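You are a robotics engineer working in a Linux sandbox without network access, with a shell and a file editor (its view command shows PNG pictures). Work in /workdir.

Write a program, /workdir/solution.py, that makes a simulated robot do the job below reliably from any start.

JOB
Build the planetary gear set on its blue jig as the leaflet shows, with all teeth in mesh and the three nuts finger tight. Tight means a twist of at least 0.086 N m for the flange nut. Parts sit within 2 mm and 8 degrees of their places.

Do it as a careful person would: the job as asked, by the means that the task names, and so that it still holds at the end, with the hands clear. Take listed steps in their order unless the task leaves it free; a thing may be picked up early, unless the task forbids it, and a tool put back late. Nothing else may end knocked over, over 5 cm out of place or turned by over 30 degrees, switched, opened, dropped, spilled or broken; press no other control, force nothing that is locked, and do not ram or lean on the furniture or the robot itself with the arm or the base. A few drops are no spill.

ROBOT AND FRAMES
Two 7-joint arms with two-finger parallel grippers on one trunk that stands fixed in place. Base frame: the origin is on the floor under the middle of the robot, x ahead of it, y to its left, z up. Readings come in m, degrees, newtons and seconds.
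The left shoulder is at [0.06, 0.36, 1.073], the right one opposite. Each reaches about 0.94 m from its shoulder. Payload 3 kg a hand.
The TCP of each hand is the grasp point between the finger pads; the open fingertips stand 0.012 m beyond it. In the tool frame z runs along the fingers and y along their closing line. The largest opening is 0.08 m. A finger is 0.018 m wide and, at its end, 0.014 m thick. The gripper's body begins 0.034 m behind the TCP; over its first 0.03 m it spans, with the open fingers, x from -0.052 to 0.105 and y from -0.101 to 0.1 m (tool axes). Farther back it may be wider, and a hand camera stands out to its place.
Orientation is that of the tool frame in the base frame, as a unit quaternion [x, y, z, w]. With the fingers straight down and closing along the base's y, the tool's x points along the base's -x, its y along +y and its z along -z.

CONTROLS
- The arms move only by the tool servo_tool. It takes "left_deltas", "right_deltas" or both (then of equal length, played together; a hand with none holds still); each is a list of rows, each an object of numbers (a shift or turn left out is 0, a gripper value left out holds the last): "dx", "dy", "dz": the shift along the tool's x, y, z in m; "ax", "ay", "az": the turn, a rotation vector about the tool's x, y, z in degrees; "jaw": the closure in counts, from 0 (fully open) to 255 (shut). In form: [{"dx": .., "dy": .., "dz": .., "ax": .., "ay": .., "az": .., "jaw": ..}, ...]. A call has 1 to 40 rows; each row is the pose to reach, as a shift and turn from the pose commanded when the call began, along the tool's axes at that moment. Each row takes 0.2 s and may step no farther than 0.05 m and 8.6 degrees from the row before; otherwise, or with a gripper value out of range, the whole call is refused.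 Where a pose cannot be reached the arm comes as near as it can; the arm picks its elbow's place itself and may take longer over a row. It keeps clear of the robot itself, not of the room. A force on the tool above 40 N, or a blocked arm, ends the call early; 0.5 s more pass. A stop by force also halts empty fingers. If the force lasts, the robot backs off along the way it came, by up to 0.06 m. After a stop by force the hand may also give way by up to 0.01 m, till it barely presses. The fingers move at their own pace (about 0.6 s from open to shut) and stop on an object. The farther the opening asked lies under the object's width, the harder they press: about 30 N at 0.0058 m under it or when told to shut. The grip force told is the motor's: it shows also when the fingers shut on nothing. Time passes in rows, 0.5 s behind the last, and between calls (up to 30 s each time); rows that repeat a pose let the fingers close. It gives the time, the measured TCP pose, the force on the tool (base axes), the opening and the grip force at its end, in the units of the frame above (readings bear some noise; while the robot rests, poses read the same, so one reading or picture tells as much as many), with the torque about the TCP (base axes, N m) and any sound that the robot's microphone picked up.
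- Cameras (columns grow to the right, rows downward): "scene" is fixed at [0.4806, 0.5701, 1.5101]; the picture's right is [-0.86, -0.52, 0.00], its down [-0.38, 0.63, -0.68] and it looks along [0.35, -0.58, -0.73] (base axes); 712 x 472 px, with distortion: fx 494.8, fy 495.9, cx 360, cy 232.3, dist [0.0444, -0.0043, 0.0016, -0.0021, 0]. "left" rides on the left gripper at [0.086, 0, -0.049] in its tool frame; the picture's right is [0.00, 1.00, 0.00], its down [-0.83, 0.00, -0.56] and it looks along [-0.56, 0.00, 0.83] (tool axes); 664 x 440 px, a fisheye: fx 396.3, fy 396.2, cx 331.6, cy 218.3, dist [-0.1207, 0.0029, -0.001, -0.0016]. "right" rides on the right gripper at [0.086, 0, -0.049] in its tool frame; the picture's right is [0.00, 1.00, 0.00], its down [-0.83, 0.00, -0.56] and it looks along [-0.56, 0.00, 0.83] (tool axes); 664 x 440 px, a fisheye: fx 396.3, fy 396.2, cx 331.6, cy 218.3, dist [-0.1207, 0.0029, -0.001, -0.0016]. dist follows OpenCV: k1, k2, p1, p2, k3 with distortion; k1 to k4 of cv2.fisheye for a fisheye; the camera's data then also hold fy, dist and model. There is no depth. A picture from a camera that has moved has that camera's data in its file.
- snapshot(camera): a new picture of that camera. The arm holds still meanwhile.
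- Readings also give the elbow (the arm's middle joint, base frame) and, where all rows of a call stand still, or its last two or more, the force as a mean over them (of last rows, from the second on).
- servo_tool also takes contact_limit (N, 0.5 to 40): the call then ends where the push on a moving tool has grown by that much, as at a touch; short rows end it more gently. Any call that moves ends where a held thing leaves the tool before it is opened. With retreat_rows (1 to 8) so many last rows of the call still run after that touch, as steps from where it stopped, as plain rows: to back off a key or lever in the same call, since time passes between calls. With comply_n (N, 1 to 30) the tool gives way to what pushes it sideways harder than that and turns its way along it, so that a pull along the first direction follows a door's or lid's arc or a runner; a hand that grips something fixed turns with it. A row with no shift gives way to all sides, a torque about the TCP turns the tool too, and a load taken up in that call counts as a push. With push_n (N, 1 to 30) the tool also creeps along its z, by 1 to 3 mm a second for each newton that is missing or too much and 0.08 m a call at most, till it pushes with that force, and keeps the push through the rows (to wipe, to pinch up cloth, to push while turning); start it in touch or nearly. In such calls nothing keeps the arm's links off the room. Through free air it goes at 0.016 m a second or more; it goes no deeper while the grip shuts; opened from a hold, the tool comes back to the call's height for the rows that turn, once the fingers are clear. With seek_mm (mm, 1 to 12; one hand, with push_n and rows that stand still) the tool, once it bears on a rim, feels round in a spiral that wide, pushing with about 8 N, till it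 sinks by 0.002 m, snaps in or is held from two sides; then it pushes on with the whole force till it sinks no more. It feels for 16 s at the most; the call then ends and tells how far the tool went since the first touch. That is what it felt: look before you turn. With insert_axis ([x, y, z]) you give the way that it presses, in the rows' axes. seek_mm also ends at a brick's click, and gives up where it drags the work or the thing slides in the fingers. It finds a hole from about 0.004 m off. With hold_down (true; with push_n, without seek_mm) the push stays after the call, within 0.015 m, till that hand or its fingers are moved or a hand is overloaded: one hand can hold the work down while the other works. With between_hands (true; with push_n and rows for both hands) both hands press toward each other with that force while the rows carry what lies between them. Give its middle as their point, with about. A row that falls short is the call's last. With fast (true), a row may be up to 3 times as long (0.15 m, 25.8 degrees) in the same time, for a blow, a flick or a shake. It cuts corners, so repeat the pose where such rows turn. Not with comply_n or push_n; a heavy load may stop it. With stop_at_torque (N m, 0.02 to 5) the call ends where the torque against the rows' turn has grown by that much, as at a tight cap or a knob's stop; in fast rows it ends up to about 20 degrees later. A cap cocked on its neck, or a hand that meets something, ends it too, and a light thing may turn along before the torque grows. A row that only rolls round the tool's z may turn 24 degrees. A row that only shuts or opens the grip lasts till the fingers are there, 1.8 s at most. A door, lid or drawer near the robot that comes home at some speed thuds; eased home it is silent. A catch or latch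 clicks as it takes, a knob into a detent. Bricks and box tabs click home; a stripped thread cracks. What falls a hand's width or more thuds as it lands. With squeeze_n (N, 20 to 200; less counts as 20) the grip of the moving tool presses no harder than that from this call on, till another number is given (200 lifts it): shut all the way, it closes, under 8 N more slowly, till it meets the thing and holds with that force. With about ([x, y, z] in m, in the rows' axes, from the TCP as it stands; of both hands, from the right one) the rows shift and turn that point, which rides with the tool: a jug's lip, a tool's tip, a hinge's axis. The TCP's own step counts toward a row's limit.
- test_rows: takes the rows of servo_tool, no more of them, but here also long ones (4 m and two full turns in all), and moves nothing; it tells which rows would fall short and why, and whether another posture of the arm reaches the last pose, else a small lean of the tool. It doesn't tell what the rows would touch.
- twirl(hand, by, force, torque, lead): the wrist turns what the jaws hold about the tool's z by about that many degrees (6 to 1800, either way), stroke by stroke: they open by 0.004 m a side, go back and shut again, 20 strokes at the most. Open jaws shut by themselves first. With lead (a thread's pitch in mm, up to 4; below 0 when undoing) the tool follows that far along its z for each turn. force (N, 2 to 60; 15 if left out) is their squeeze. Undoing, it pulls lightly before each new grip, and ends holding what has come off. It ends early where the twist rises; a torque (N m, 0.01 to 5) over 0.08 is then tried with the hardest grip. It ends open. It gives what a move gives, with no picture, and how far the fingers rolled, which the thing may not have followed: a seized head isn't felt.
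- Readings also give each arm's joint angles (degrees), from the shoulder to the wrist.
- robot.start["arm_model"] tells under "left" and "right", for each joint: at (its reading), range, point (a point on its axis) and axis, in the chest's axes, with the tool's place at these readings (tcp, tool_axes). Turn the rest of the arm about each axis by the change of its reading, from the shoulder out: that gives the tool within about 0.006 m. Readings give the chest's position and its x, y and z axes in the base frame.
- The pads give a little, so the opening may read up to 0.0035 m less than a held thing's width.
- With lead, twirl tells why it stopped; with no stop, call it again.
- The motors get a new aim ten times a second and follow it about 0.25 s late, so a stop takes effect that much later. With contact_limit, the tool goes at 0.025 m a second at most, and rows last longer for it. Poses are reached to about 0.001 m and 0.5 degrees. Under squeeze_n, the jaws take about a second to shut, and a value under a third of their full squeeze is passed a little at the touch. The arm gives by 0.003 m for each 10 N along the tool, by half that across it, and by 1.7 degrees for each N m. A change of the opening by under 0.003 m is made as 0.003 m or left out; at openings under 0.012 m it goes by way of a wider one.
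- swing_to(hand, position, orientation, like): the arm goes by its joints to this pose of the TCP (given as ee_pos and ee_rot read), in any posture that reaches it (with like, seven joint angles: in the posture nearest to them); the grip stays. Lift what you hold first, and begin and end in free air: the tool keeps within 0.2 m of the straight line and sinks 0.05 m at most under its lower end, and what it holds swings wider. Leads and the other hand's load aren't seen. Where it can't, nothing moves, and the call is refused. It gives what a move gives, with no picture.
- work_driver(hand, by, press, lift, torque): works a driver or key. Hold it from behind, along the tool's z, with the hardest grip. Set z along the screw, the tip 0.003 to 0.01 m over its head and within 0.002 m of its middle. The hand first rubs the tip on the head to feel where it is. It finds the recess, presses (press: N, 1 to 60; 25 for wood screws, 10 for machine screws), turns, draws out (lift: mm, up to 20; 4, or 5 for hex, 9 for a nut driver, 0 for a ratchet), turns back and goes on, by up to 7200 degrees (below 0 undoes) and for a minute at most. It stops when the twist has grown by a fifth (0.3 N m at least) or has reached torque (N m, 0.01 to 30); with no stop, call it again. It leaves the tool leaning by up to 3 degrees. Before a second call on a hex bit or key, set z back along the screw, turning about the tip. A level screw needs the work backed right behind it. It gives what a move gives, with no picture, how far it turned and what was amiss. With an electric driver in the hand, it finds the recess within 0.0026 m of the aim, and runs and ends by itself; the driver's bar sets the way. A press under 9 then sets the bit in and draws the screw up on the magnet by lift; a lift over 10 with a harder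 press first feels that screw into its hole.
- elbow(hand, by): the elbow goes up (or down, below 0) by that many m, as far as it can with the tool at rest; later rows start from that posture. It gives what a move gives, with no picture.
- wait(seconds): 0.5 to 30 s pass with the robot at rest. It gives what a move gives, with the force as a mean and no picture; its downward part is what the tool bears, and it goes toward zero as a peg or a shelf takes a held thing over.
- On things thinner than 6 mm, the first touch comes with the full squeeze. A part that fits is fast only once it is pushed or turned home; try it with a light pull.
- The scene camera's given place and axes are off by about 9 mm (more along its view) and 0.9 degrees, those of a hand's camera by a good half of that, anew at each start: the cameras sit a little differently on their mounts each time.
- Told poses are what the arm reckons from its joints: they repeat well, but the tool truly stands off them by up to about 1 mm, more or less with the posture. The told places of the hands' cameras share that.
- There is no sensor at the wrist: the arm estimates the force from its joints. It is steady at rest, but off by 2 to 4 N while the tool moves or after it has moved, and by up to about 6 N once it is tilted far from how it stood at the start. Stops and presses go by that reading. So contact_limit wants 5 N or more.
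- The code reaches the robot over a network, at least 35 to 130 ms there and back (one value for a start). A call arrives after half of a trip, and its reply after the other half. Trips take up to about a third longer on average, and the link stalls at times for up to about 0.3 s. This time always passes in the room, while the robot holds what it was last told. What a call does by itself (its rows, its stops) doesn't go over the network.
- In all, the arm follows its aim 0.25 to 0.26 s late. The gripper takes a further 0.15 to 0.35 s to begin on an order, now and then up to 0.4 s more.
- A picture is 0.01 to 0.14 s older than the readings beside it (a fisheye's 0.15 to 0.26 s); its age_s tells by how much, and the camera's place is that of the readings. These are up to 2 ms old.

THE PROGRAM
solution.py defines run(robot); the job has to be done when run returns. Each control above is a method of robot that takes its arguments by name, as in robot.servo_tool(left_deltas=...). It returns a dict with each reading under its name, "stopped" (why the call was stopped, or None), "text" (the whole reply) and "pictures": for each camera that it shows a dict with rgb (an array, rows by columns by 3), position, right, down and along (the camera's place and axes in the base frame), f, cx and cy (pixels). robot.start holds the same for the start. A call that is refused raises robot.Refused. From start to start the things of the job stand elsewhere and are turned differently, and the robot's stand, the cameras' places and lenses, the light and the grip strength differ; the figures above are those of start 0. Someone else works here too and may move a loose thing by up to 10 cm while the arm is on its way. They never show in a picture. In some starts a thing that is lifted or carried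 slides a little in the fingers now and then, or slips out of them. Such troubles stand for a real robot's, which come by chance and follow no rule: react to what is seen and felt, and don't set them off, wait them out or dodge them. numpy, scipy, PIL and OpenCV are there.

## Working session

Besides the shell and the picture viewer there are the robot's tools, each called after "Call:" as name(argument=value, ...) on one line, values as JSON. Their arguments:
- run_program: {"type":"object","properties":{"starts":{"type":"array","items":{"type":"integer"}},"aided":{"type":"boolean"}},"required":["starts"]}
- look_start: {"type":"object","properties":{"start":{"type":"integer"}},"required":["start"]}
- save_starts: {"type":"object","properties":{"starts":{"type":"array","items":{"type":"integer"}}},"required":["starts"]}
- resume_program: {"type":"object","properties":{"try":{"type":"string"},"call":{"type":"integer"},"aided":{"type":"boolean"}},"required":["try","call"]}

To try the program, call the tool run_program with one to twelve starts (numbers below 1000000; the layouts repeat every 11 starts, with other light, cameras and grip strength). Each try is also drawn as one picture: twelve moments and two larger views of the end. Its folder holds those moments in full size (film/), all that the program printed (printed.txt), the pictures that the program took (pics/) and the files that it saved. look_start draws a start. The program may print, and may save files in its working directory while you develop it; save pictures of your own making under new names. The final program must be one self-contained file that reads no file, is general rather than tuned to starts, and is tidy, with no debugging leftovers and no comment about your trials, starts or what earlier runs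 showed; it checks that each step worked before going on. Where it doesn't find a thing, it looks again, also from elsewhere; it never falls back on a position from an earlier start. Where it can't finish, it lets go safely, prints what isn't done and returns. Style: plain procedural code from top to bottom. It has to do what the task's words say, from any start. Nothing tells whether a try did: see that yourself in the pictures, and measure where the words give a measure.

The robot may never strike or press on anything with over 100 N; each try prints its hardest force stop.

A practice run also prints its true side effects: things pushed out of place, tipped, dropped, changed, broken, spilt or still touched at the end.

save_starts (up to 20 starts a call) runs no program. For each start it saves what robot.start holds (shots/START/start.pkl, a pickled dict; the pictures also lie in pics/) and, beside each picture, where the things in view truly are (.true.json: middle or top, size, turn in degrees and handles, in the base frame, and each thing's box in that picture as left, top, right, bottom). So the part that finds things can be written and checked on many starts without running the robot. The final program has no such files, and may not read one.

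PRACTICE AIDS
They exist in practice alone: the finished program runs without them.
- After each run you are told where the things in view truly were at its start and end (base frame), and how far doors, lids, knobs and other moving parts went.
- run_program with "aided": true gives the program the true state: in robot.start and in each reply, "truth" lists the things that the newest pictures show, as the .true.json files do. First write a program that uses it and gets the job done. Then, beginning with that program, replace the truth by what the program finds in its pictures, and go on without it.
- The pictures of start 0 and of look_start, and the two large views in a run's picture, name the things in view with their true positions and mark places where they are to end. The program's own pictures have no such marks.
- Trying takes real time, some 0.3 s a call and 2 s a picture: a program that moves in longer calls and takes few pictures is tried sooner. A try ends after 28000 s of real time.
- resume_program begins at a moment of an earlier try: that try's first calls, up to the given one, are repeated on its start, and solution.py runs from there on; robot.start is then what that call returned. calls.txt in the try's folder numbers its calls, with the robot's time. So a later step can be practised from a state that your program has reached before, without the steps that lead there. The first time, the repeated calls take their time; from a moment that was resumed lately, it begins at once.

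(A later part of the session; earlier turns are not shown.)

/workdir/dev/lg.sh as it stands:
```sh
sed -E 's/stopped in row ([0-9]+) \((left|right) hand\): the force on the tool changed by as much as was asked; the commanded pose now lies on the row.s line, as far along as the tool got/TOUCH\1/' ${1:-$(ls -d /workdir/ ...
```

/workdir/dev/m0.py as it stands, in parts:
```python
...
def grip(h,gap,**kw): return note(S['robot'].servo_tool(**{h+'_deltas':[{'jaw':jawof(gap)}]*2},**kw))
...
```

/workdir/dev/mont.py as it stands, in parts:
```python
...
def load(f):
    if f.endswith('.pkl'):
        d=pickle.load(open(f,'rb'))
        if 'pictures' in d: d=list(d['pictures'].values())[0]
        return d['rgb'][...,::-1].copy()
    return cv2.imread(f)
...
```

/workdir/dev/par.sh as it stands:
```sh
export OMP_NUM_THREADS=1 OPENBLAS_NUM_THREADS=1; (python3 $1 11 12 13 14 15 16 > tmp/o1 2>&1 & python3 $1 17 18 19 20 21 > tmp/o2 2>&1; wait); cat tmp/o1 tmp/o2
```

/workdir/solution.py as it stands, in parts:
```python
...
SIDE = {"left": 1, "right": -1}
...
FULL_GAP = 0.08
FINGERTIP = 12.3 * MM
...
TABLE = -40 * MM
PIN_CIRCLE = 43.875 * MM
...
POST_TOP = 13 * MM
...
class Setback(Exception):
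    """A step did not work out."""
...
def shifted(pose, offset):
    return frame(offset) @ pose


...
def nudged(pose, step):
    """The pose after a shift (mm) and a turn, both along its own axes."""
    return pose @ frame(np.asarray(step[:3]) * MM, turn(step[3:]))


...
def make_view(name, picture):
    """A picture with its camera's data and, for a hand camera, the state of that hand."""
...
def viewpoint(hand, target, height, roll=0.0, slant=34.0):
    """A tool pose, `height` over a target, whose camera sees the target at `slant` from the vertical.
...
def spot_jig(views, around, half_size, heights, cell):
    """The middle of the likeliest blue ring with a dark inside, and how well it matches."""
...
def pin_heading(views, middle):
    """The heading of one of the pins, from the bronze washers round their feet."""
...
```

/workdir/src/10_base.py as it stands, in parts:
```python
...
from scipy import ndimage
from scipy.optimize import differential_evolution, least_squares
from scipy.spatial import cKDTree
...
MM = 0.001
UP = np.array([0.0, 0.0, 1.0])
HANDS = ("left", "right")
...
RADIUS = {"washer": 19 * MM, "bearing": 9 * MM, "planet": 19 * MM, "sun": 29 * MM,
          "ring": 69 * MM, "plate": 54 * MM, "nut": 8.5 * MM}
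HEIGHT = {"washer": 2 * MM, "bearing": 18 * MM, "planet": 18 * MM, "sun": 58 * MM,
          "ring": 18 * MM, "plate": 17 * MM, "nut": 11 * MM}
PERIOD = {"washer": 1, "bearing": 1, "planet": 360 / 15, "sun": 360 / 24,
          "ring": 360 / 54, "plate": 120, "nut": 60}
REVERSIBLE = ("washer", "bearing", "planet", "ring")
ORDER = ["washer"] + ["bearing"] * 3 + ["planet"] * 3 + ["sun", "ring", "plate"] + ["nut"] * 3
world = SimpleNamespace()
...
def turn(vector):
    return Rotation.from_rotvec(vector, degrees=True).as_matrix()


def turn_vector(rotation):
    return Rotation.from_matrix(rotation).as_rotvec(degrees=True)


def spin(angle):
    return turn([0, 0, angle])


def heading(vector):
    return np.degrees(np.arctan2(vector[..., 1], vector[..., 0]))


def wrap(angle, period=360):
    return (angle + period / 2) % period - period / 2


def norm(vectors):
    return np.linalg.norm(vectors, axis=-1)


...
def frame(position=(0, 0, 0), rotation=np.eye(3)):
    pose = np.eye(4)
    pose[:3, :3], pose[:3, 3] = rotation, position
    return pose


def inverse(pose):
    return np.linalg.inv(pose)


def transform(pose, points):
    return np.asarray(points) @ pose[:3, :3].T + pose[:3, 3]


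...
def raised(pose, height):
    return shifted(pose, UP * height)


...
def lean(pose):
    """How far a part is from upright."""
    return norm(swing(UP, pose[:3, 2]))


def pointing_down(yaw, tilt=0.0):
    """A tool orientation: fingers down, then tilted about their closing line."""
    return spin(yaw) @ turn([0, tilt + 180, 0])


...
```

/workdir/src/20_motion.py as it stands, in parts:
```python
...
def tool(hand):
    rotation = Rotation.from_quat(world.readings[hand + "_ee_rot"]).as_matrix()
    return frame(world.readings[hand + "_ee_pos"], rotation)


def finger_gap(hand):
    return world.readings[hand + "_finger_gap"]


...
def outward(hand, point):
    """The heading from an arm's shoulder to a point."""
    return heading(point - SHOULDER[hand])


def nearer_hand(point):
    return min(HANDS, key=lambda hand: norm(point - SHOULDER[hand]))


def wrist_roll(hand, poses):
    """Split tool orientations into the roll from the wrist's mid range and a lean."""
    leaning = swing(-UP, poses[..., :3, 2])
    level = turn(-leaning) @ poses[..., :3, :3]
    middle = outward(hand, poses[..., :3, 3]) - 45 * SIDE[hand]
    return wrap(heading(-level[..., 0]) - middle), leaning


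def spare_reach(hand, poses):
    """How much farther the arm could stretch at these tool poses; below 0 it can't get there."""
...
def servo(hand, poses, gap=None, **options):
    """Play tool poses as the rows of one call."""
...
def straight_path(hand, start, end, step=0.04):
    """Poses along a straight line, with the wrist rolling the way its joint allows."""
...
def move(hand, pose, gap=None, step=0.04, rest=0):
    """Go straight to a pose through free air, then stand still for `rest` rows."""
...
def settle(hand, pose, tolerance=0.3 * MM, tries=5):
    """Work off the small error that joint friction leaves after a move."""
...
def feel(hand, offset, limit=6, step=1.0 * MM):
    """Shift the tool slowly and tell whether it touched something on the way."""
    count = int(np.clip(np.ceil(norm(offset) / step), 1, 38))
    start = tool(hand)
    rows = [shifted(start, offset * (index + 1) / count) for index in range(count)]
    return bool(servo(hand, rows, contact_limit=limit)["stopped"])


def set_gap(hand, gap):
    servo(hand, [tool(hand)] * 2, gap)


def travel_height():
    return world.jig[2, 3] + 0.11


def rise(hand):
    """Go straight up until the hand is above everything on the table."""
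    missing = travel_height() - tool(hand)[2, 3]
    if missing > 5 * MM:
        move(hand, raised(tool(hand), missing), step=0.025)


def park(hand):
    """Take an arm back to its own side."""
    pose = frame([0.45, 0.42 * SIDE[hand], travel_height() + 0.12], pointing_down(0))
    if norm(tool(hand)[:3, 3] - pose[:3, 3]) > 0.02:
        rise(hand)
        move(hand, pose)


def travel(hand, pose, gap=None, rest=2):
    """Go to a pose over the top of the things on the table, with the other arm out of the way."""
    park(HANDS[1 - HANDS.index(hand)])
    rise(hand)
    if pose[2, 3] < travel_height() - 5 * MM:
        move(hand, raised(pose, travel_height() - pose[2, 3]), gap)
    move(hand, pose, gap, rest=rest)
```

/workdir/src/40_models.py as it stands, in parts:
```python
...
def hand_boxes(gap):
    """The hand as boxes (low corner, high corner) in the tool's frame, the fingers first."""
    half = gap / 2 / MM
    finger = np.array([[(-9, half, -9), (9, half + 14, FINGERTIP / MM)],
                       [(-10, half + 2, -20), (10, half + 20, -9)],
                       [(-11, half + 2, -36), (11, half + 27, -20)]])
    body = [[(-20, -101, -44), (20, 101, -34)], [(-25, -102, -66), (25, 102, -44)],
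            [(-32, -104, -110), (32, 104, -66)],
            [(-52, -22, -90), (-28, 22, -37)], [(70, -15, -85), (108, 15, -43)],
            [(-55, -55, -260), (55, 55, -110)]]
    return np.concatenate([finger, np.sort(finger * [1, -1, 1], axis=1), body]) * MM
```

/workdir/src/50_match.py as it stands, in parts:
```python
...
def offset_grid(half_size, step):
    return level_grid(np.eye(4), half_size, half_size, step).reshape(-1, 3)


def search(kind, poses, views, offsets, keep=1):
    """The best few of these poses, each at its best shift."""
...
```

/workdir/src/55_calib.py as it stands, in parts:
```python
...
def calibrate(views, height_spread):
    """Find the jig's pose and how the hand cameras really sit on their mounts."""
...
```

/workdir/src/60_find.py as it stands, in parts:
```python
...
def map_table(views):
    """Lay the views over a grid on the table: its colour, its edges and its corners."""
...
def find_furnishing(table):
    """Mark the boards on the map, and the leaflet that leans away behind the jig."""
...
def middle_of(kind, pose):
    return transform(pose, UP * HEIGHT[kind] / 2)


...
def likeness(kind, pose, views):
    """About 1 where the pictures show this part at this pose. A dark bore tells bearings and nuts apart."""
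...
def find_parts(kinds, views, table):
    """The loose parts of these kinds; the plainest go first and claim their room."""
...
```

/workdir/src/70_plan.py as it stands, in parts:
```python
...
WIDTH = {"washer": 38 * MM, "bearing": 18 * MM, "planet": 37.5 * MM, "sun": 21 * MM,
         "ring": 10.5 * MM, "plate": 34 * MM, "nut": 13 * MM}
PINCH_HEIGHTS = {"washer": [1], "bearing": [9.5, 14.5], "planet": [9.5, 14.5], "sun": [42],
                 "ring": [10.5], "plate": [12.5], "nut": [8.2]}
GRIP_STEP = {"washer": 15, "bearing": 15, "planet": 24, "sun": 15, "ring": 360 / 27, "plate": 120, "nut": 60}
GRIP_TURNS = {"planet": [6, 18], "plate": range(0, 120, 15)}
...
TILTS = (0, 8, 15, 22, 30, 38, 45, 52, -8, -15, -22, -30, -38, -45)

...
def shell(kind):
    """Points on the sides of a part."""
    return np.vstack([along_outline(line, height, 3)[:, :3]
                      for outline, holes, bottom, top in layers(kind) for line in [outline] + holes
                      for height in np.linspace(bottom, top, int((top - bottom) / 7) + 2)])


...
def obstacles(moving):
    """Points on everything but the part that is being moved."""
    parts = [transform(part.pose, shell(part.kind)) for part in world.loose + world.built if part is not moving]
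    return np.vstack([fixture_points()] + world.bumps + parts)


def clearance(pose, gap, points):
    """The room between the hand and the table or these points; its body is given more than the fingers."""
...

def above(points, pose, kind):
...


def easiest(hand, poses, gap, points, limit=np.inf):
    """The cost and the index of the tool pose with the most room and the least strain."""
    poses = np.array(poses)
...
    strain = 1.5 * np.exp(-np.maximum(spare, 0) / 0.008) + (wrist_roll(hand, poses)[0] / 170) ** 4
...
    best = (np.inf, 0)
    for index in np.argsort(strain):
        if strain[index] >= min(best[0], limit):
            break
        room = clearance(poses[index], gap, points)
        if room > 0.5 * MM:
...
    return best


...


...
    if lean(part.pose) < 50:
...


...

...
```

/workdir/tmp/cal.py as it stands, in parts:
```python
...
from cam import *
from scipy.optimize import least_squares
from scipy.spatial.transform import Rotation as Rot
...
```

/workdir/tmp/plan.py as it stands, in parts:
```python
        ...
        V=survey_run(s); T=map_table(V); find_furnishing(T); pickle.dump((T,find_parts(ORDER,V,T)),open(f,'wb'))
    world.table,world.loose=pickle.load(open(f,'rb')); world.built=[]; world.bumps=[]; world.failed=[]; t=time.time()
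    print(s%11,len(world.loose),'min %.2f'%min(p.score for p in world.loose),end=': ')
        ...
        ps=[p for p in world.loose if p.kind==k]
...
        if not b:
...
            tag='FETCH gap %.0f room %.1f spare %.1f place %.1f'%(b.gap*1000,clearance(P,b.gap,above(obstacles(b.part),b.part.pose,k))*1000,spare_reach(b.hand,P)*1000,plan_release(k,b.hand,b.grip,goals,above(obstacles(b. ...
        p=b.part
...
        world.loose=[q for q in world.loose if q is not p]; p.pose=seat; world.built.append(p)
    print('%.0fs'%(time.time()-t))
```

```bash
cd /workdir; python3 - <<'EOF'
s=open('src/70_plan.py').read()
a=s.index('def approach_gap')
s=s[:a]+'''def above(points, pose, kind):
    """The points near a part at this pose that stand higher than what it rests on."""
    floor = transform(pose, shell(kind))[:, 2].min() - (9 * MM if kind == "washer" else 1 * MM)
    return points[(points[:, 2] > floor + 3.5 * MM) & (norm(points - pose[:3, 3]) < 0.3)]


def easiest(hand, poses, gap, points, limit=np.inf):
    """The cost and the index of the tool pose with the most room and the least strain."""
    poses = np.array(poses)
    spare = np.minimum(spare_reach(hand, poses), spare_reach(hand, raised(poses, 0.12)))
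    strain = 1.5 * np.exp(-np.maximum(spare, 0) / 0.008) + (wrist_roll(hand, poses)[0] / 170) ** 4
    strain[spare < 2 * MM] = np.inf
    best = (np.inf, 0)
    for index in np.argsort(strain):
        if strain[index] >= min(best[0], limit):
            break
        room = clearance(poses[index], gap, points)
        if room > 0.5 * MM:
            best = min(best, (strain[index] + 5 * np.exp(-room / (2.5 * MM)) + distrust(poses[index]), index))
    return best


def distrust(pose):
    """The cost of a tool pose for being like ones that have failed."""
    return sum(6 * np.exp(-(norm(turn_vector(failed[:3, :3].T @ pose[:3, :3])) / 25) ** 2)
               for failed in world.failed if norm(failed[:2, 3] - pose[:2, 3]) < 0.03)


def stance(part):
    """An upright frame under a part to lay grips out in; a lying part runs along its x."""
    if lean(part.pose) < 50:
        return part.pose
    return frame(middle_of(part.kind, part.pose) - UP * RADIUS[part.kind], spin(heading(part.pose[:3, 2])))


def pinching(part, angle, tilt, height, ahead=0.0):
    """The tool pose that pinches a part near the lowest corner of the pads."""
    wall = 63.5 if part.kind == "ring" else 0
    pads = frame(np.array([ahead, wall, height]) * MM, pointing_down(0, tilt))
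    return stance(part) @ frame(rotation=spin(angle)) @ pads @ frame(np.array([4 * tilt / 45, 0, -7.5]) * MM)


def right_way_up(kind, pose, upward):
    """The pose of a part, turned end over end if both ends are alike and its z points the other way."""
    if kind in REVERSIBLE and pose[:3, 2] @ upward < 0:
        return pose @ frame(UP * HEIGHT[kind], turn([180, 0, 0]))
    return pose


def grip_styles(part):
    """Ways to hold a part, the best first, each as its cost and the tool poses that hold it alike."""
    kind, styles = part.kind, []
    for tilt in TILTS:
        if lean(part.pose) >= 50:
            poses = [pinching(part, angle, tilt, RADIUS[kind] / MM, 3 * np.sign(tilt)) for angle in (0, 180)]
            styles.append((6 - abs(tilt) / 15, poses))
            continue
        for rank, height in enumerate(PINCH_HEIGHTS[kind]):
            for first in GRIP_TURNS.get(kind, [0]):
                poses = [pinching(part, first + angle, tilt, height) for angle in np.arange(0, 359, GRIP_STEP[kind])]
                styles.append((((tilt - 5) / 25) ** 2 + 1.5 * rank, poses))
    return sorted(styles, key=lambda style: style[0])


def make_plan(cost, part, hand, pose, aside=0.0):
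    """A pick. With `aside` the jaws come down wide and off-centre, and sweep the part to their middle."""
    held = right_way_up(part.kind, part.pose, -pose[:3, 2])
    return SimpleNamespace(cost=cost, part=part, hand=hand, grip=inverse(held) @ pose,
                           approach=inverse(stance(part)) @ pose @ frame([0, aside, 0]),
                           gap=WIDTH[part.kind] + 8 * MM + 2 * abs(aside))


def plan_release(kind, hand, grip, goals, points, limit=np.inf):
    """The cost of the best goal for a held part, that goal, and how far over it the part is let go."""
    best = (np.inf, None, 0)
    for rank, height in enumerate(RELEASE_HEIGHTS.get(kind, [0])):
        poses = [raised(goal, height * MM) @ grip for goal in goals]
        cost, index = easiest(hand, poses, WIDTH[kind] + 6 * MM, points, min(limit, best[0]) - rank)
        best = min(best, (cost + rank, goals[index], height * MM), key=lambda entry: entry[0])
    return best


def plan_carry(parts, goals):
    """The best pick from which one of these parts can go straight to one of its goals, or None."""
    best = None
    for part in parts:
        kind, points = part.kind, obstacles(part)
        near_part, near_goal = above(points, part.pose, kind), above(points, goals[0], kind)
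        for cost, poses in grip_styles(part):
            for hand in HANDS:
                limit = (best.cost if best else COST_LIMIT) - cost
                taking, index = easiest(hand, poses, WIDTH[kind] + 8 * MM, near_part, limit)
                if taking < limit:
                    plan = make_plan(cost + taking, part, hand, poses[index])
                    plan.cost += plan_release(kind, hand, plan.grip, goals, near_goal, limit - taking)[0]
                    best = plan if plan.cost < limit + cost else best
    return best


def plan_fetch(part):
    """The roomiest pick of a part that is hemmed in or far away, wherever it may go from there."""
    kind, hand, lying = part.kind, nearer_hand(part.pose[:3, 3]), lean(part.pose) >= 50
    points = above(obstacles(part), part.pose, kind)
    heights = [RADIUS[kind] / MM] if lying else PINCH_HEIGHTS[kind]
    sweep = 26 if kind == "bearing" else 0.1

    def plan_for(values):
        angle, tilt, height, ahead, aside = values
        angle -= wrap(angle, 180) * 0.9 * lying + wrap(angle, 60) * (kind == "nut" and not lying)
        return make_plan(0, part, hand, pinching(part, angle, tilt, height, ahead), aside * MM)

    def cost(values):
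        plan = plan_for(values)
        pose = stance(part) @ plan.approach
        room = min(clearance(pose, plan.gap, points), spare_reach(hand, pose)) / MM
        oddness = np.sum(np.square((values[1:] - [0, heights[0], 0, 0]) / [40, 7, 6, 35]))
        return (5 * np.exp(-room / 2.5) if room > 0 else 5 - 2 * room) + oddness + distrust(pose)

    bounds = [(0, 360), (-45, 55), (heights[0], heights[-1] + 1.5), (-4, 4), (-sweep, sweep)]
    found = differential_evolution(cost, bounds, "rand1bin", maxiter=50, popsize=12, seed=0, polish=False)
    plan = plan_for(found.x)
    plan.cost = found.fun
    return plan

'''
s=s.replace('''TILTS = (''','''RELEASE_HEIGHTS = {"washer": [7, 11], "bearing": [0, 6], "planet": [0, 6], "ring": [10, 12]}
COST_LIMIT = 6.5
TILTS = (''')
open('src/70_plan.py','w').write(s)
s=open('src/10_base.py').read()
s=s.replace("import least_squares","import differential_evolution, least_squares")
open('src/10_base.py','w').write(s)
s=open('tmp/plan.py').read()
a=s.index('        plans=['); b=s.index('        world.loose=[q')
s=s[:a]+'''        goals=[seat @ frame(rotation=spin(a)) for a in np.arange(0,359,15 if k=='nut' else GRIP_STEP[k])]
        b=plan_carry(ps,goals); tag=''
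        if not b:
            b=min(map(plan_fetch,ps),key=lambda x:x.cost); P=stance(b.part)@b.approach
            tag='FETCH gap %.0f room %.1f spare %.1f place %.1f'%(b.gap*1000,clearance(P,b.gap,above(obstacles(b.part),b.part.pose,k))*1000,spare_reach(b.hand,P)*1000,plan_release(k,b.hand,b.grip,goals,above(obstacles(b.part),seat,k))[0])
        p=b.part
        if b.cost>1.5 or tag: print(k[:4],b.hand[0],'%.0f'%np.degrees(np.arctan2(b.grip[2,0],-b.grip[2,2])),'%.1f'%b.cost,tag,end=' | ')
'''+s[b:]
s=s.replace("world.bumps=[];","world.bumps=[]; world.failed=[];")
open('tmp/plan.py','w').write(s)
EOF
bash dev/par.sh tmp/plan.py
```

```text
0 13 min 0.90: wash r -15 2.6  | bear l 67 5.1  | ring l -0 2.6  | 4s
1 13 min 0.82: wash r -8 1.9  | bear r 22 1.7  | bear l 15 3.8  | sun r 45 4.0  | ring r -0 2.5  | 4s
2 13 min 0.75: wash r -22 3.7  | ring l -0 2.9  | 4s
3 13 min 0.82: wash r -8 1.9  | Traceback (most recent call last):
    calc_energies = list(
        self._mapwrapper(self.func, parameters_pop[0:S])
    )
    return self.f(x, *self.args)
           ~~~~~~^^^^^^^^^^^^^^^
TypeError: plan_fetch.<locals>.cost() takes 1 positional argument but 9 were given

The above exception was the direct cause of the following exception:

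Traceback (most recent call last):
  File "/workdir/tmp/plan.py", line 18, in <module>
    b=min(map(plan_fetch,ps),key=lambda x:x.cost); P=stance(b.part)@b.approach
  File "<string>", line 982, in plan_fetch
RuntimeError: The map-like callable must be of the form f(func, iterable), returning a sequence of numbers the same length as 'iterable'
6 13 min 0.75: bear l -8 2.8  | bear l 38 5.1  | ring l -0 3.0  | 8s
7 13 min 0.88: wash r -8 1.9  | sun r 38 2.6  | ring l -0 2.7  | 3s
8 13 min 0.87: wash r -8 1.9  | plan r 30 3.2  | ring l -0 2.8  | 3s
9 13 min 0.71: wash r -22 3.6  | bear l 8 2.9  | Traceback (most recent call last):
    calc_energies = list(
        self._mapwrapper(self.func, parameters_pop[0:S])
    )
    return self.f(x, *self.args)
           ~~~~~~^^^^^^^^^^^^^^^
TypeError: plan_fetch.<locals>.cost() takes 1 positional argument but 9 were given

The above exception was the direct cause of the following exception:

Traceback (most recent call last):
  File "/workdir/tmp/plan.py", line 18, in <module>
    b=min(map(plan_fetch,ps),key=lambda x:x.cost); P=stance(b.part)@b.approach
  File "<string>", line 982, in plan_fetch
RuntimeError: The map-like callable must be of the form f(func, iterable), returning a sequence of numbers the same length as 'iterable'
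```

```bash
cd /workdir; python3 - <<'EOF'
s=open('src/70_plan.py').read()
s=s.replace('bounds, "rand1bin", maxiter','bounds, maxiter').replace("popsize=12","popsize=16")
s=s.replace('''    floor = transform(pose, shell(kind))[:, 2].min() - (9 * MM if kind == "washer" else 1 * MM)
    return points[(points[:, 2] > floor + 3.5 * MM)''','''    floor = transform(pose, shell(kind))[:, 2].min()
    return points[(points[:, 2] > floor + 2.5 * MM)''')
open('src/70_plan.py','w').write(s)
EOF
bash dev/par.sh tmp/plan.py 2>&1 | tail -20
```

```text
0 13 min 0.90: bear l 67 5.1  | ring l -0 2.6  | 2s
1 13 min 0.82: bear r 22 1.7  | bear l 15 3.8  | sun r 45 4.0  | ring r -0 2.5  | 3s
2 13 min 0.75: wash r -22 2.9  | ring l -0 2.9  | 4s
3 13 min 0.82: bear r 19 3.5 FETCH gap 60 room 2.1 spare 15.7 place 0.5 | ring l -0 3.1  | 15s
4 13 min 0.87: bear l -22 5.5 FETCH gap 77 room 0.7 spare 0.9 place 0.4 | sun r 30 2.2  | ring r -0 2.6  | 13s
5 13 min 0.94: bear l 68 5.2  | ring l -0 3.0  | 4s
6 13 min 0.75: bear l -8 2.8  | bear l 38 5.1  | ring l -0 3.0  | 5s
7 13 min 0.88: sun r 38 2.6  | ring l -0 2.7  | 3s
8 13 min 0.87: plan r 30 3.2  | ring l -0 2.8  | 3s
9 13 min 0.71: wash r -22 2.8  | bear l 8 2.9  | bear l 12 2.0 FETCH gap 78 room 4.3 spare 8.4 place 0.4 | bear l 78 8.0 FETCH gap 77 room -1.2 spare -1.1 place inf | plan r -22 2.2  | ring l -0 2.6  | 34s
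10 13 min 0.91: wash r 8 0.1 FETCH gap 46 room 22.7 spare 15.9 place inf | sun l 30 1.5  | ring l -0 3.1  | 4s
```

```bash
cd /workdir; sed -i 's/\[(70, -15, -85), (108, 15, -43)\]/[(73, -15, -85), (107, 15, -44)]/' src/40_models.py
cat > src/65_survey.py <<'EOF'

# ---------------------------------------------------------------- looking round

def look_from(hand, pose, gap=FULL_GAP):
    travel(hand, pose, gap)
    return look(hand)


def circle_jig(hand):
    """Pictures of the jig from several sides."""
    middle = world.jig[:3, 3]
    stations = ((0, 0.16), (-70, 0.11), (0, 0.11), (70, 0.11), (-150 * SIDE[hand], 0.11))
    return [look_from(hand, viewpoint(hand, middle, height, roll)) for roll, height in stations]


def find_jig():
    """Find the jig, touch its post for the height, and set both hand cameras right on it."""
    views = [make_view(name, picture) for name, picture in world.robot.start["pictures"].items()]
    world.jig = frame(spot_jig(views, (0.65, 0), 0.6, np.arange(0.6, 0.95, 0.01), 5 * MM)[1])
    hand = nearer_hand(world.jig[:3, 3])
    views = circle_jig(hand)
    _, middle = spot_jig(views, world.jig[:3, 3], 0.16, world.jig[2, 3] + np.arange(-0.03, 0.03, 2 * MM), 2 * MM)
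    world.jig = frame(middle, spin(wrap(pin_heading(views, middle), 120)))
    calibrate(views, 5 * MM)

    over_post = transform(world.jig, UP * (POST_TOP + FINGERTIP + 18 * MM))
    travel(hand, frame(over_post, pointing_down(outward(hand, over_post))), gap=0)
    if not feel(hand, -UP * 36 * MM, step=2 * MM):
        raise Setback("the jig's post is not where the pictures show it")
    world.jig[2, 3] = tool(hand)[2, 3] - FINGERTIP - POST_TOP
    calibrate(views + circle_jig(other_hand(hand)), 0.1 * MM)


def survey():
    """Look over the whole table for the parts that are not built in yet."""
    views = []
    for hand in sorted(HANDS, key=lambda hand: norm(tool(hand)[:3, 3] - world.jig[:3, 3])):
        for row, across in enumerate((0.07, 0.22, 0.37)):
            for ahead in (-0.15, 0, 0.14)[::(-1) ** row]:
                target = transform(world.jig, [ahead, across * SIDE[hand], TABLE])
                views.append(look_from(hand, viewpoint(hand, target, 0.16, slant=28)))
    world.table = map_table(views)
    find_furnishing(world.table)
    world.loose = find_parts(ORDER[len(world.built):], views, world.table)

EOF
cat > src/80_steps.py <<'EOF'

# ---------------------------------------------------------------- picking and carrying

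def spreads(kind, shift, tilt):
    return [shift, shift, 1, tilt, tilt, 10 if PERIOD[kind] > 1 else 0.01]


def refresh(part, views, half_size):
    """Find a part again in close pictures; it must still be about where it was."""
    kind, known = part.kind, part.pose
    pose = search(kind, [known], views, offset_grid(half_size, 0.6 * MM))[0][1]
    pose = fit(kind, pose, views, spreads(kind, 3, 2 if lean(known) > 0.1 else 0.01), prior=known)[1]
    if likeness(kind, pose, views[-1:]) < 0.5:
        raise Setback(f"the {kind} is no longer where it was")
    part.pose = pose


def pick(plan):
    """Look at a part closely, grip it and lift it clear."""
    part, hand, kind = plan.part, plan.hand, plan.part.kind
    target = stance(part) @ plan.approach
    lookout = shifted(target, -0.09 * target[:3, 2])
    views = [look_from(hand, raised(lookout, travel_height() - lookout[2, 3]), plan.gap)]
    refresh(part, views, 9 * MM)
    views.append(look_from(hand, raised(stance(part) @ plan.approach, 30 * MM), plan.gap))
    refresh(part, views, 2 * MM)

    target = stance(part) @ plan.approach
    settle(hand, raised(target, 24 * MM))
    lower(hand, target)
    if tool(hand)[2, 3] - target[2, 3] > 3 * MM:
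        world.failed.append(target)
        raise Setback(f"something is in the way at the {kind}")
    set_gap(hand, 0)
    if abs(finger_gap(hand) - WIDTH[kind]) > 3.5 * MM:
        world.failed.append(target)
        raise Setback(f"the fingers did not close on the {kind}")
    grip = inverse(right_way_up(kind, part.pose, -target[:3, 2])) @ tool(hand)
    centring = inverse(plan.grip)[1, 3] - inverse(grip)[1, 3]
    world.held = SimpleNamespace(part=part, hand=hand, grip=grip @ frame([0, -centring, 0]))
    move(hand, raised(tool(hand), 20 * MM), step=7 * MM)
    rise(hand)


def check_grip():
    """See how the part really sits in the fingers."""
    held = world.held
    kind, view = held.part.kind, look(held.hand)
    expected = view.tool @ inverse(held.grip)
    offsets = offset_grid(6 * MM, 0.5 * MM)[:, [0, 2, 1]] @ view.tool[:3, :3].T
    poses = [nudged(view.tool, [0, 0, 0, 0, angle, 0]) @ inverse(held.grip) for angle in (0, -5, 5, -10, 10)]
    pose = search(kind, poses, [view], offsets)[0][1]
    pose = fit(kind, pose, [view], [2, 0.3, 2, 1, 4, 2], prior=expected, axes=held.grip)[1]
    score = likeness(kind, pose, [view])
    return score, inverse(pose) @ view.tool

EOF
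python3 - <<'EOF'
s=open('/workdir/src/20_motion.py').read()
s=s.replace('''def wrist_roll(''','''def other_hand(hand):
    return HANDS[1 - HANDS.index(hand)]


def wrist_roll(''').replace("park(HANDS[1 - HANDS.index(hand)])","park(other_hand(hand))")
s=s.replace('''def set_gap(''','''def lower(hand, pose, limit=8, step=2.5 * MM):
    """Go slowly down to a pose and tell whether the tool touched something on the way."""
    return bool(servo(hand, straight_path(hand, tool(hand), pose, step), contact_limit=limit)["stopped"])


def set_gap(''')
open('/workdir/src/20_motion.py','w').write(s)
EOF
cat > dev/hook.py <<'EOF'


# ---- development hooks
import pickle as _pk, time as _tm, os as _os, traceback as _tb
_dev = SimpleNamespace(f=None, t0=_tm.time(), views=[], calls=0, verbose=False)
np.set_printoptions(suppress=True, precision=1, linewidth=200)
def log(*a):
    if _dev.f is None: _dev.f = open('log.txt', 'w', buffering=1)
    print('%d|%.0f' % (_dev.calls, world.readings.get('clock', 0)), *['%.2f' % x if isinstance(x, (float, np.floating)) else x for x in a], file=_dev.f)
_look = look
def look(name):
    v = _look(name); v.index = len(_dev.views); v.truth = world.readings.get('truth')
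    h = getattr(world, 'held', None)
    _dev.views.append(dict(name=name, tool=v.tool, gap=v.gap, truth=v.truth, mount=dict(world.mount), jig=getattr(world, 'jig', None), clock=world.readings.get('clock'), call=_dev.calls,
        held=h and (h.part.kind, h.grip.copy()), built=[(p.kind, p.pose) for p in getattr(world, 'built', [])]))
    _pk.dump(_dev.views, open('views.pkl', 'wb'))
    return v
_call = call
def call(control, **a):
    _dev.calls += 1
    r = _call(control, **a)
    if control != 'snapshot':
        h = a.get('hand') or ('left' if 'left_deltas' in a else 'right')
        with open('trace.txt', 'a') as f:
            print(_dev.calls, '%.1f' % r.get('clock', 0), control[:5], h[0], len(a.get(h + '_deltas', [])), {k: v for k, v in a.items() if 'deltas' not in k and k not in ('hand', 'insert_axis', 'about')} or '', tool(h)[:3, 3] * 1000, 'F', np.array(world.readings[h + '_ft_force']), 'M %.2f' % world.readings[h + '_moment'][2], 'gap %.1f' % (finger_gap(h) * 1000), (r.get('stopped') or '')[:110], *[(k, v) for k, v in r.items() if 'touch' in k or 'rolled' in k], file=f)
    return r
def checkpoint(name):
    d = {k: v for k, v in vars(world).items() if k != 'robot'}
    _pk.dump((_dev.calls, d), open(f'cp_{name}.pkl', 'wb')); log('CP', name)
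def restore(robot, path):
    _dev.calls, d = _pk.load(open(path, 'rb')); vars(world).update(d); world.robot = robot; world.readings.update(robot.start)
_KIND = {'bronze thrust washer': 'washer', 'needle bearing': 'bearing', 'planet gear': 'planet', 'sun gear': 'sun', 'ring gear': 'ring', 'three-armed plate': 'plate', 'flange nut': 'nut'}
def truth_near(kind, point):
    ts = [t for t in world.readings.get('truth') or [] if _KIND.get(t['name']) == kind]
    if not ts: return ''
    t = min(ts, key=lambda t: norm(np.array(t['centre']) - point))
    return 'true%s y%s t%s' % ((np.array(t['centre']) - point) * 1000, t['yaw'], t['tilt'])
def dpose(a, b):
    d = inverse(a) @ b
    return np.r_[d[:3, 3] * 1000, turn_vector(d[:3, :3])]
def gtilt(g): return round(np.degrees(np.arctan2(g[2, 0], -g[2, 2])))
EOF
cat > dev/e1.py <<'EOF'
ENTRY = {"washer": 15, "bearing": 37, "planet": 37, "sun": 37, "ring": 58, "plate": 40, "nut": 5}
def seat_of(k, i):
    if k in ('bearing', 'planet', 'nut'): return world.jig @ frame(rotation=spin(120 * i)) @ frame([PIN_CIRCLE, 0, .0325 if k == 'nut' else 0])
    return world.jig @ frame([0, 0, {'washer': -.002, 'plate': .0185}.get(k, 0)], spin(360 / 108 * (k == 'ring')))
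def goals_of(k, seat): return [seat @ frame(rotation=spin(a)) for a in np.arange(0, 359, 15 if k == 'nut' else GRIP_STEP[k])]
def step(k):
    seat = seat_of(k, sum(p.kind == k for p in world.built)); goals = goals_of(k, seat)
    plan = plan_carry([p for p in world.loose if p.kind == k], goals); hand = plan.hand; p0 = plan.part.pose
    pick(plan); held = world.held
    log(k, hand, gtilt(plan.grip), 'moved', (plan.part.pose - p0)[:3, 3] * 1000, 'gap', finger_gap(hand) * 1000, 'grip', dpose(plan.grip, held.grip))
    c, goal, up = plan_release(k, hand, held.grip, goals, above(obstacles(plan.part), seat, k))
    travel(hand, raised(goal, (ENTRY[k] + 6) * MM) @ held.grip)
    sc, g = check_grip(); log('  inhand', sc, dpose(g, held.grip), truth_near(k, middle_of(k, tool(hand) @ inverse(held.grip))))
    target = raised(goal, up) @ held.grip
    settle(hand, raised(goal, (ENTRY[k] + 3) * MM) @ held.grip)
    world.target, world.goal, world.up = target, goal, up
    checkpoint(str(len(world.built)))
    for i in range(3):
        t = lower(hand, frame(np.r_[(target if i == 0 else tool(hand))[:2, 3], target[2, 3] - .001], target[:3, :3]), step=2 * MM)
        e = (tool(hand) - target)[:3, 3] * 1000; log('  lower', t, e, np.array(world.readings[hand + '_ft_force']))
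        if e[2] < 1.5: break
        r = servo(hand, [tool(hand)] * 2, push_n=8, seek_mm=3, insert_axis=(-tool(hand)[2, :3]).tolist())
        e = (tool(hand) - target)[:3, 3] * 1000; log('  seek', e, r['stopped'])
        if e[2] < 1.5: break
    set_gap(hand, WIDTH[k] + 6 * MM); world.held = None
    move(hand, raised(tool(hand), .045), step=.01, rest=1); look(hand); log('  placed', truth_near(k, middle_of(k, seat)))
    world.loose = [q for q in world.loose if q is not plan.part]; plan.part.pose = seat; world.built.append(plan.part)
def run(robot):
    world.robot, world.readings = robot, dict(robot.start)
    world.mount = {n: np.eye(4) for n in HANDS + ('scene',)}; world.built, world.bumps, world.failed = [], [], []
    try:
        find_jig(); log('jig', world.jig[:3, 3] * 1000, heading(world.jig[:3, 0]))
        survey(); log('found', len(world.loose)); checkpoint('survey')
        for k in ORDER:
            for tries in range(2):
                try: step(k); break
                except Setback as e:
                    log('SETBACK', e); survey()
        checkpoint('end')
    except Exception: log(_tb.format_exc())
EOF
cat src/*.py dev/hook.py dev/e1.py > solution.py; python3 -c "import solution"
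```

```text
(no output)
```

Call:
run_program(starts=[18,19], aided=true)

```text
start 18: the program ran to its end; ended at 616 s after 390 calls; force stops 1, the hardest at 142 N; side effects: none; picture: runs/008_start18/film.png
truly, at the start (base frame, m): bronze thrust washer middle [0.833, -0.247, 0.759], turned -90.0 degrees; needle bearing middle [0.565, -0.156, 0.749], turned 5.0 degrees; planet gear middle [0.81, -0.384, 0.749], turned -59.0 degrees; needle bearing middle [0.629, -0.05, 0.749], turned -159.0 degrees; planet gear middle [0.617, 0.022, 0.749], turned 126.0 degrees; needle bearing middle [0.754, -0.196, 0.757], turned 45.0 degrees; planet gear middle [0.732, -0.301, 0.754], turned -10.0 degrees; sun gear middle [0.935, -0.283, 0.769], turned 53.0 degrees; ring gear middle [0.614, 0.261, 0.757], turned -48.0 degrees; three-armed plate middle [0.855, 0.328, 0.754], turned 3.0 degrees; flange nut middle [0.615, -0.129, 0.763], turned -90.0 degrees; flange nut middle [0.615, -0.195, 0.763], turned -90.0 degrees; flange nut middle [0.615, -0.261, 0.763], turned -90.0 degrees
truly, at the end (base frame, m): needle bearing middle [0.738, 0.053, 0.789], turned 90.0 degrees; planet gear middle [0.738, 0.053, 0.789], turned 31.0 degrees; needle bearing middle [0.804, 0.015, 0.789], turned 149.0 degrees; planet gear middle [0.804, 0.015, 0.789], turned 79.0 degrees; needle bearing middle [0.738, -0.023, 0.789], turned 65.0 degrees; planet gear middle [0.739, -0.023, 0.789], turned 54.0 degrees; sun gear middle [0.76, 0.015, 0.809], turned 12.0 degrees; ring gear middle [0.76, 0.015, 0.789], turned 59.0 degrees; three-armed plate middle [0.855, 0.328, 0.754], turned 3.0 degrees; flange nut middle [0.615, -0.129, 0.763], turned -90.0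 degrees; flange nut middle [0.615, -0.195, 0.763], turned -90.0 degrees; flange nut middle [0.615, -0.261, 0.763], turned -90.0 degrees; parts board middle [0.735, -0.195, 0.751], turned -90.0 degrees; leaflet middle [0.997, 0.025, 0.873], turned -91.0 degrees; parts board middle [0.725, 0.237, 0.751], turned -88.0 degrees

start 19: the program ran to its end; ended at 802 s after 566 calls; force stops 0; side effects: none; picture: runs/008_start19/film.png
truly, at the start (base frame, m): bronze thrust washer middle [0.829, -0.251, 0.759], turned -89.0 degrees; needle bearing middle [0.77, -0.203, 0.757], turned 174.0 degrees; planet gear middle [0.623, 0.073, 0.749], turned -134.0 degrees; needle bearing middle [0.572, 0.011, 0.749], turned 80.0 degrees; planet gear middle [0.606, -0.045, 0.749], turned 39.0 degrees; needle bearing middle [0.725, -0.161, 0.757], turned -105.0 degrees; planet gear middle [0.923, -0.271, 0.749], turned 170.0 degrees; sun gear middle [0.718, -0.09, 0.774], turned -90.0 degrees; ring gear middle [0.638, 0.261, 0.756], turned -92.0 degrees; three-armed plate middle [0.829, 0.287, 0.756], turned 81.0 degrees; flange nut middle [0.609, -0.137, 0.763], turned -89.0 degrees; flange nut middle [0.61, -0.203, 0.763], turned -89.0 degrees; flange nut middle [0.611, -0.269, 0.763], turned -89.0 degrees; parts board middle [0.735, 0.21, 0.751], turned -90.0 degrees; parts board middle [0.73, -0.201, 0.751], turned -89.0 degrees
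truly, at the end (base frame, m): planet gear middle [0.738, 0.053, 0.789], turned -164.0 degrees; planet gear middle [0.804, 0.016, 0.789], turned 30.0 degrees; planet gear middle [0.737, -0.023, 0.789], turned 168.0 degrees; sun gear middle [0.76, 0.015, 0.809], turned -107.0 degrees; ring gear middle [0.763, 0.015, 0.8], turned 33.0 degrees; three-armed plate middle [0.754, 0.024, 0.807], turned 30.0 degrees; flange nut middle [0.804, 0.015, 0.818], turned -121.0 degrees; flange nut middle [0.609, -0.203, 0.763], turned -89.0 degrees; flange nut middle [0.738, 0.053, 0.818], turned -29.0 degrees; parts board middle [0.735, 0.21, 0.751], turned -90.0 degrees; leaflet middle [0.996, 0.015, 0.873], turned -90.0 degrees; parts board middle [0.728, -0.201, 0.751], turned -89.0 degrees
```

```bash
cd /workdir; W=230 bash dev/lg.sh runs/008_start18 | grep -v CP; echo; W=230 bash dev/lg.sh runs/008_start19 | grep -v CP
```

```text
27|55 jig [761.1  15.6 779.9] -0.13
64|98 found 13
79|128 washer right -8 moved [ 0.4 -0.  -1. ] gap 36.60 grip [-0.4 -0.  -0.7 -0.2 -0.1  0.2]
82|133   inhand 0.77 [-0.8  0.2  0.2  0.3 -0.  -0.2] true[-0.8 -2.4  0.9] y-46.0 t0
88|140   lower False [-0.3  0.8 -0.8] [ 2.4  2.  -0.4]
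91|143   placed true[-1.1 -0.6  0.1] y-46.0 t0
98|156 SETBACK the bearing is no longer where it was
150|230 bearing left 15 moved [-0.3 -0.6  0.8] gap 17.00 grip [-0.4  0.  -0.5  0.  -0.   0.4]
153|235   inhand 0.70 [-1.6 -0.1  1.8  0.4 -6.2  0.5] true[-1.6  0.3 -0.9] y128.0 t0
159|244   lower False [ 0.1 -0.5  1.1] [ 2.3 -0.1  3.3]
162|248   placed true[-0.9 -0.5  0.1] y128.0 t0
177|266 bearing left 8 moved [-0.5 -0.7  1.4] gap 17.00 grip [-0.2  0.1  0.3  0.2 -0.3 -0. ]
180|271   inhand 0.76 [-1.1  0.1  1.8  0.1 -6.9  0.1] true[ 0.1 -1.3 -1.8] y81.0 t0
186|280   lower True [-0.2  0.  19.1] [-2.1  1.7  2.3]
187|283   seek [-0.9  0.6  1.3] stopped in row 2 (left hand): it sank and bears again, or is held from two sides; the commanded pose is now the measured one
190|286   placed true[-1.2 -0.6  0.1] y80.0 t0
206|309 bearing right 8 moved [-0.2  0.5 -0.3] gap 17.20 grip [-1.   0.  -0.3  0.1  0.  -0. ]
209|312   inhand 1.01 [-1.5 -0.   1.9  0.  -4.6 -0. ] true[-0.1 -1.2  0. ] y74.0 t0
215|321   lower True [-0.6  1.2 18. ] [-0.4  0.6  1. ]
216|324   seek [-1.4  0.8  0.2] stopped in row 2 (right hand): it sank and bears again, or is held from two sides; the commanded pose is now the measured one
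219|327   placed true[-1.  -0.6  0.1] y74.0 t0
235|353 planet left 15 moved [-1.   0.   0.5] gap 36.60 grip [-0.   0.  -0.7  0.   0.2  0.2]
238|357   inhand 0.76 [-0.9 -0.3  0.2  0.6  2.1 -0.7] true[-0.5  0.2 -0.2] y72.0 t0
242|365   lower False [ 0.3 -0.3  0.4] [ 0.9 -0.7  2.2]
245|368   placed true[-0.9 -0.5  0.1] y72.0 t0
262|395 planet right 8 moved [-0.1  0.1 -0.2] gap 36.70 grip [ 0.4  0.   0.1  0.1 -0.3 -0.4]
265|399   inhand 1.00 [-0.4 -0.3  1.2 -0.2 -0.2 -0.4] true[ 0.8 -0.7  0.3] y25.0 t0
271|408   lower True [ 0.5  0.1 18.2] [ 1.4  1.4 -0.7]
272|414   seek [-2.  -0.1  0.1] stopped in row 2 (right hand): it sank and bears again, or is held from two sides; the commanded pose is now the measured one
275|417   placed true[-1.2 -0.6  0.1] y24.0 t0
291|440 planet right 0 moved [-0.3 -0.4  0.7] gap 36.70 grip [-0.9 -0.  -1.5 -0.1 -0.3 -0.1]
294|444   inhand 0.90 [-1.6 -0.1  0.4 -0.2 -0.2  0.6] true[-0.1 -0.1 -0. ] y47.0 t1
300|452   lower True [-0.  -0.5 16.3] [ 0.8  0.4 -0.2]
301|464   seek [-0.2 -0.3 -0.2] stopped in row 2 (right hand): it sank and bears again, or is held from two sides; the commanded pose is now the measured one
304|467   placed true[-1.  -0.6  0.1] y46.0 t0
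319|488 sun right 38 moved [-0.5  0.3 -0.5] gap 21.10 grip [ 0.5  0.1 -0.6  0.2 -0.2 -0.1]
322|491   inhand 1.04 [-0.7 -0.2  0.7  0.8 -1.3  1. ] true[-0.1 -0.  -0.4] y15.0 t0
326|499   lower True [-0.2 -0.8 11.6] [-2.3  0.4 -3.2]
327|517   seek [-0.6 -1.1  0.4] None
330|521   placed true[-1.1 -0.6  0.1] y13.0 t0
343|543 ring left 0 moved [-0.6 -0.3  0. ] gap 10.00 grip [ 0.2 -0.  -0.3 -0.   0.1  0.2]
346|548   inhand 0.69 [-0.1  0.4  0.1 -1.  -0.7 -0.8] true[ 1.1 -0.1 -1.2] y58.0 t1
349|556   lower True [0.6 0.4 4.4] [-0.5 -0.8 -3. ]
350|575   seek [ -7.1  -0.2 -10. ] None
352|578 SETBACK the left hand was held up: stopped in row 2 (left hand): the force on the tool passed its limit at 142 N (the readings are from after the stop); the commanded pose is now the measured one
390|616 Traceback (most recent call last):
  File "solution.py", line 1173, in run
    try: step(k); break
         ~~~~^^^
  File "solution.py", line 1145, in step
    plan = plan_carry([p for p in world.loose if p.kind == k], goals); hand = plan.hand; p0 = plan.part.pose
                                                                              ^^^^^^^^^
AttributeError: 'NoneType' object has no attribute 'hand'


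27|53 jig [759.1  15.2 779.2] -0.28
64|95 found 13
79|126 washer right -8 moved [ 0.7  0.  -0.4] gap 36.60 grip [-0.1 -0.  -0.1 -0.1  0.   0.3]
82|129   inhand 0.59 [-1.5  0.2 -0.2 -0.7  0.8  0.3] true[0.6 0.1 1. ] y-43.0 t0
87|135   lower False [ 0.3 -0.3 -0.2] [ 4.1 -0.2 -0.6]
90|138   placed true[ 0.9 -0.2  0.8] y-43.0 t0
97|149 SETBACK the bearing is no longer where it was
150|220 bearing left 15 moved [ 0.1  0.6 -0.3] gap 17.20 grip [-0.3  0.   0.6  0.1  0.1  0.1]
154|228   inhand 0.97 [-1.4  0.1 -0.1 -0.2 -1.1 -0.2] true[-0.7  0.3  0.8] y-98.0 t0
160|237   lower False [1.5 0.2 0.5] [ 2.9 -1.7  2. ]
163|241   placed true[ 1.  -0.   0.8] y-97.0 t0
180|266 bearing right 8 moved [-0.3  0.4 -0. ] gap 17.10 grip [-0.3  0.1 -0.5  0.2 -0.1  0.1]
183|271   inhand 0.66 [-2.8  0.2  1.2 -0.5 -2.7 -0.2] true[0.1 0.  0.4] y-96.0 t0
188|280   lower False [ 0.3 -0.2  0.2] [ 0.  -0.3  2.6]
191|283   placed true[ 0.6 -0.3  0.8] y-96.0 t0
206|301 bearing right 0 moved [ 0.   0.6 -0.9] gap 17.20 grip [ 0.1 -0.1 -0.5 -0.3 -0.  -0. ]
209|305   inhand 0.92 [-1.6  0.4  0.1 -0.6 -0.4 -0. ] true[-0.2 -0.9  1.7] y-164.0 t0
213|313   lower False [1.2 0.8 0.4] [2.7 2.8 1. ]
216|316   placed true[ 1.  -0.3  0.8] y-164.0 t0
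231|341 planet left 15 moved [-0.8 -0.4 -0.1] gap 36.60 grip [ 0.1  0.  -0.7  0.1  0.2  0. ]
234|344   inhand 1.01 [-0.9 -0.2  0.8  0.1  0.9  0.8] true[1.7 0.2 1. ] y24.0 t0
237|350   lower True [-0.2 -0.1 15.5] [-1.2 -1.5 -1. ]
238|353   seek [-0.5 -0.3 -0.4] stopped in row 2 (left hand): it sank and bears again, or is held from two sides; the commanded pose is now the measured one
241|356   placed true[ 1.  -0.   0.8] y24.0 t0
255|376 planet left 0 moved [-0.3  0.6  0.2] gap 36.60 grip [-0.2  0.  -0.   0.  -0.3 -0. ]
258|379   inhand 1.04 [-0.7 -0.4  0.4 -0.1  0.2  0.1] true[ 0.1 -0.2  0.5] y-168.0 t0
260|385   lower False [-0.1  0.   0.4] [-2.1 -1.2  2. ]
263|388   placed true[ 0.6 -0.3  0.8] y-167.0 t0
279|414 planet right 30 moved [ 0.1  0.5 -0.3] gap 36.60 grip [-0.1 -0.  -0.3 -0.   0.1 -0. ]
282|417   inhand 1.32 [-1.3 -0.2  0.6  0.1  0.7  0.4] true[ 1.1 -0.2  0.6] y168.0 t0
287|425   lower True [ 0.1 -0.4 16.8] [ 1.9 -1.3 -2.3]
288|428   seek [-0.   0.1  0.3] stopped in row 2 (right hand): it sank and bears again, or is held from two sides; the commanded pose is now the measured one
291|431   placed true[ 1.  -0.3  0.8] y168.0 t0
308|458 sun left 8 moved [-0.1  0.3 -0.7] gap 21.20 grip [-0.6  0.   0.1  0.1  0.  -0.4]
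311|460   inhand 1.11 [ 0.2  0.1  0.4 -0.4 -2.   0.3] true[0.9 0.1 1.2] y-105.0 t1
315|468   lower False [0.1 0.  0. ] [-1.6  0.6 -3. ]
318|471   placed true[ 0.9 -0.2  0.8] y-105.0 t0
333|489 ring left 0 moved [-0.1  0.6  0.2] gap 10.00 grip [0.3 0.  0.8 0.1 0.3 0.4]
336|495   inhand 0.66 [-0.4  0.  -0.7 -0.4  0.8 -0.3] true[ 2.  -0.4  0.2] y33.0 t1
342|506   lower True [0.8 0.5 4.1] [ 0.7 -0.3 -2.7]
343|511   seek [ 2.2  0.9 -3.4] stopped in row 2 (left hand): it sank and bears again, or is held from two sides; the commanded pose is now the measured one
346|514   placed true[ 3.9 -0.2 11.8] y33.0 t10
361|532 plate left -8 moved [ 0.2  0.2 -1.2] gap 33.60 grip [-0.4 -0.2 -0.1 -0.5 -0.2 -0.2]
364|535   inhand 0.64 [-1.  -0.2  0.7  0.8 -0.2  0.6] true[-5.1  9.   0.1] y30.0 t0
367|542   lower False [ 0.4 -0.3  0.4] [-2.5 -0.6  2.9]
370|545   placed true[-5.1  8.8  0.8] y30.0 t0
376|553 SETBACK the nut is no longer where it was
421|609 SETBACK the nut is no longer where it was
466|664 SETBACK the nut is no longer where it was
520|733 nut left 15 moved [-0.4  0.3 -0.6] gap 12.30 grip [ 0.1  0.1  0.2  0.2 -0.4  0.3]
523|737   inhand 0.49 [-0.2  0.   0.6 -0.  -1.5  0. ] true[ 1.8 -0.8  0.4] y-121.0 t0
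529|744   lower True [ 0.1 -0.3  4. ] [-0.7 -1.1  0.6]
530|748   seek [-0.5  0.2  0.4] stopped in row 2 (left hand): it sank and bears again, or is held from two sides; the commanded pose is now the measured one
533|751   placed true[ 1.  -0.   0.8] y-121.0 t0
550|776 nut right 8 moved [-0.  -0.1  0.6] gap 12.20 grip [ 0.3  0.1 -0.7  0.3 -0.2 -0.1]
553|780   inhand 0.56 [-0.6  0.   1.   0.1 -1.8  0. ] true[ 0.9  0.4 -1.3] y-28.0 t2
559|787   lower False [ 0.  -0.   1.5] [-1.  -2.1  3.3]
560|791   seek [-0.2 -0.   1.5] stopped in row 2 (right hand): it sank and bears again, or is held from two sides; the commanded pose is now the measured one
561|792   lower False [-0.1 -0.   1.5] [-1.9 -4.   4.1]
562|797   seek [ 0.  -0.   1.5] stopped in row 2 (right hand): it sank and bears again, or is held from two sides; the commanded pose is now the measured one
563|798   lower False [ 0.  -0.   1.4] [-2.  -4.4  4.5]
566|802   placed true[ 0.6 -0.3  0.8] y-29.0 t0
```

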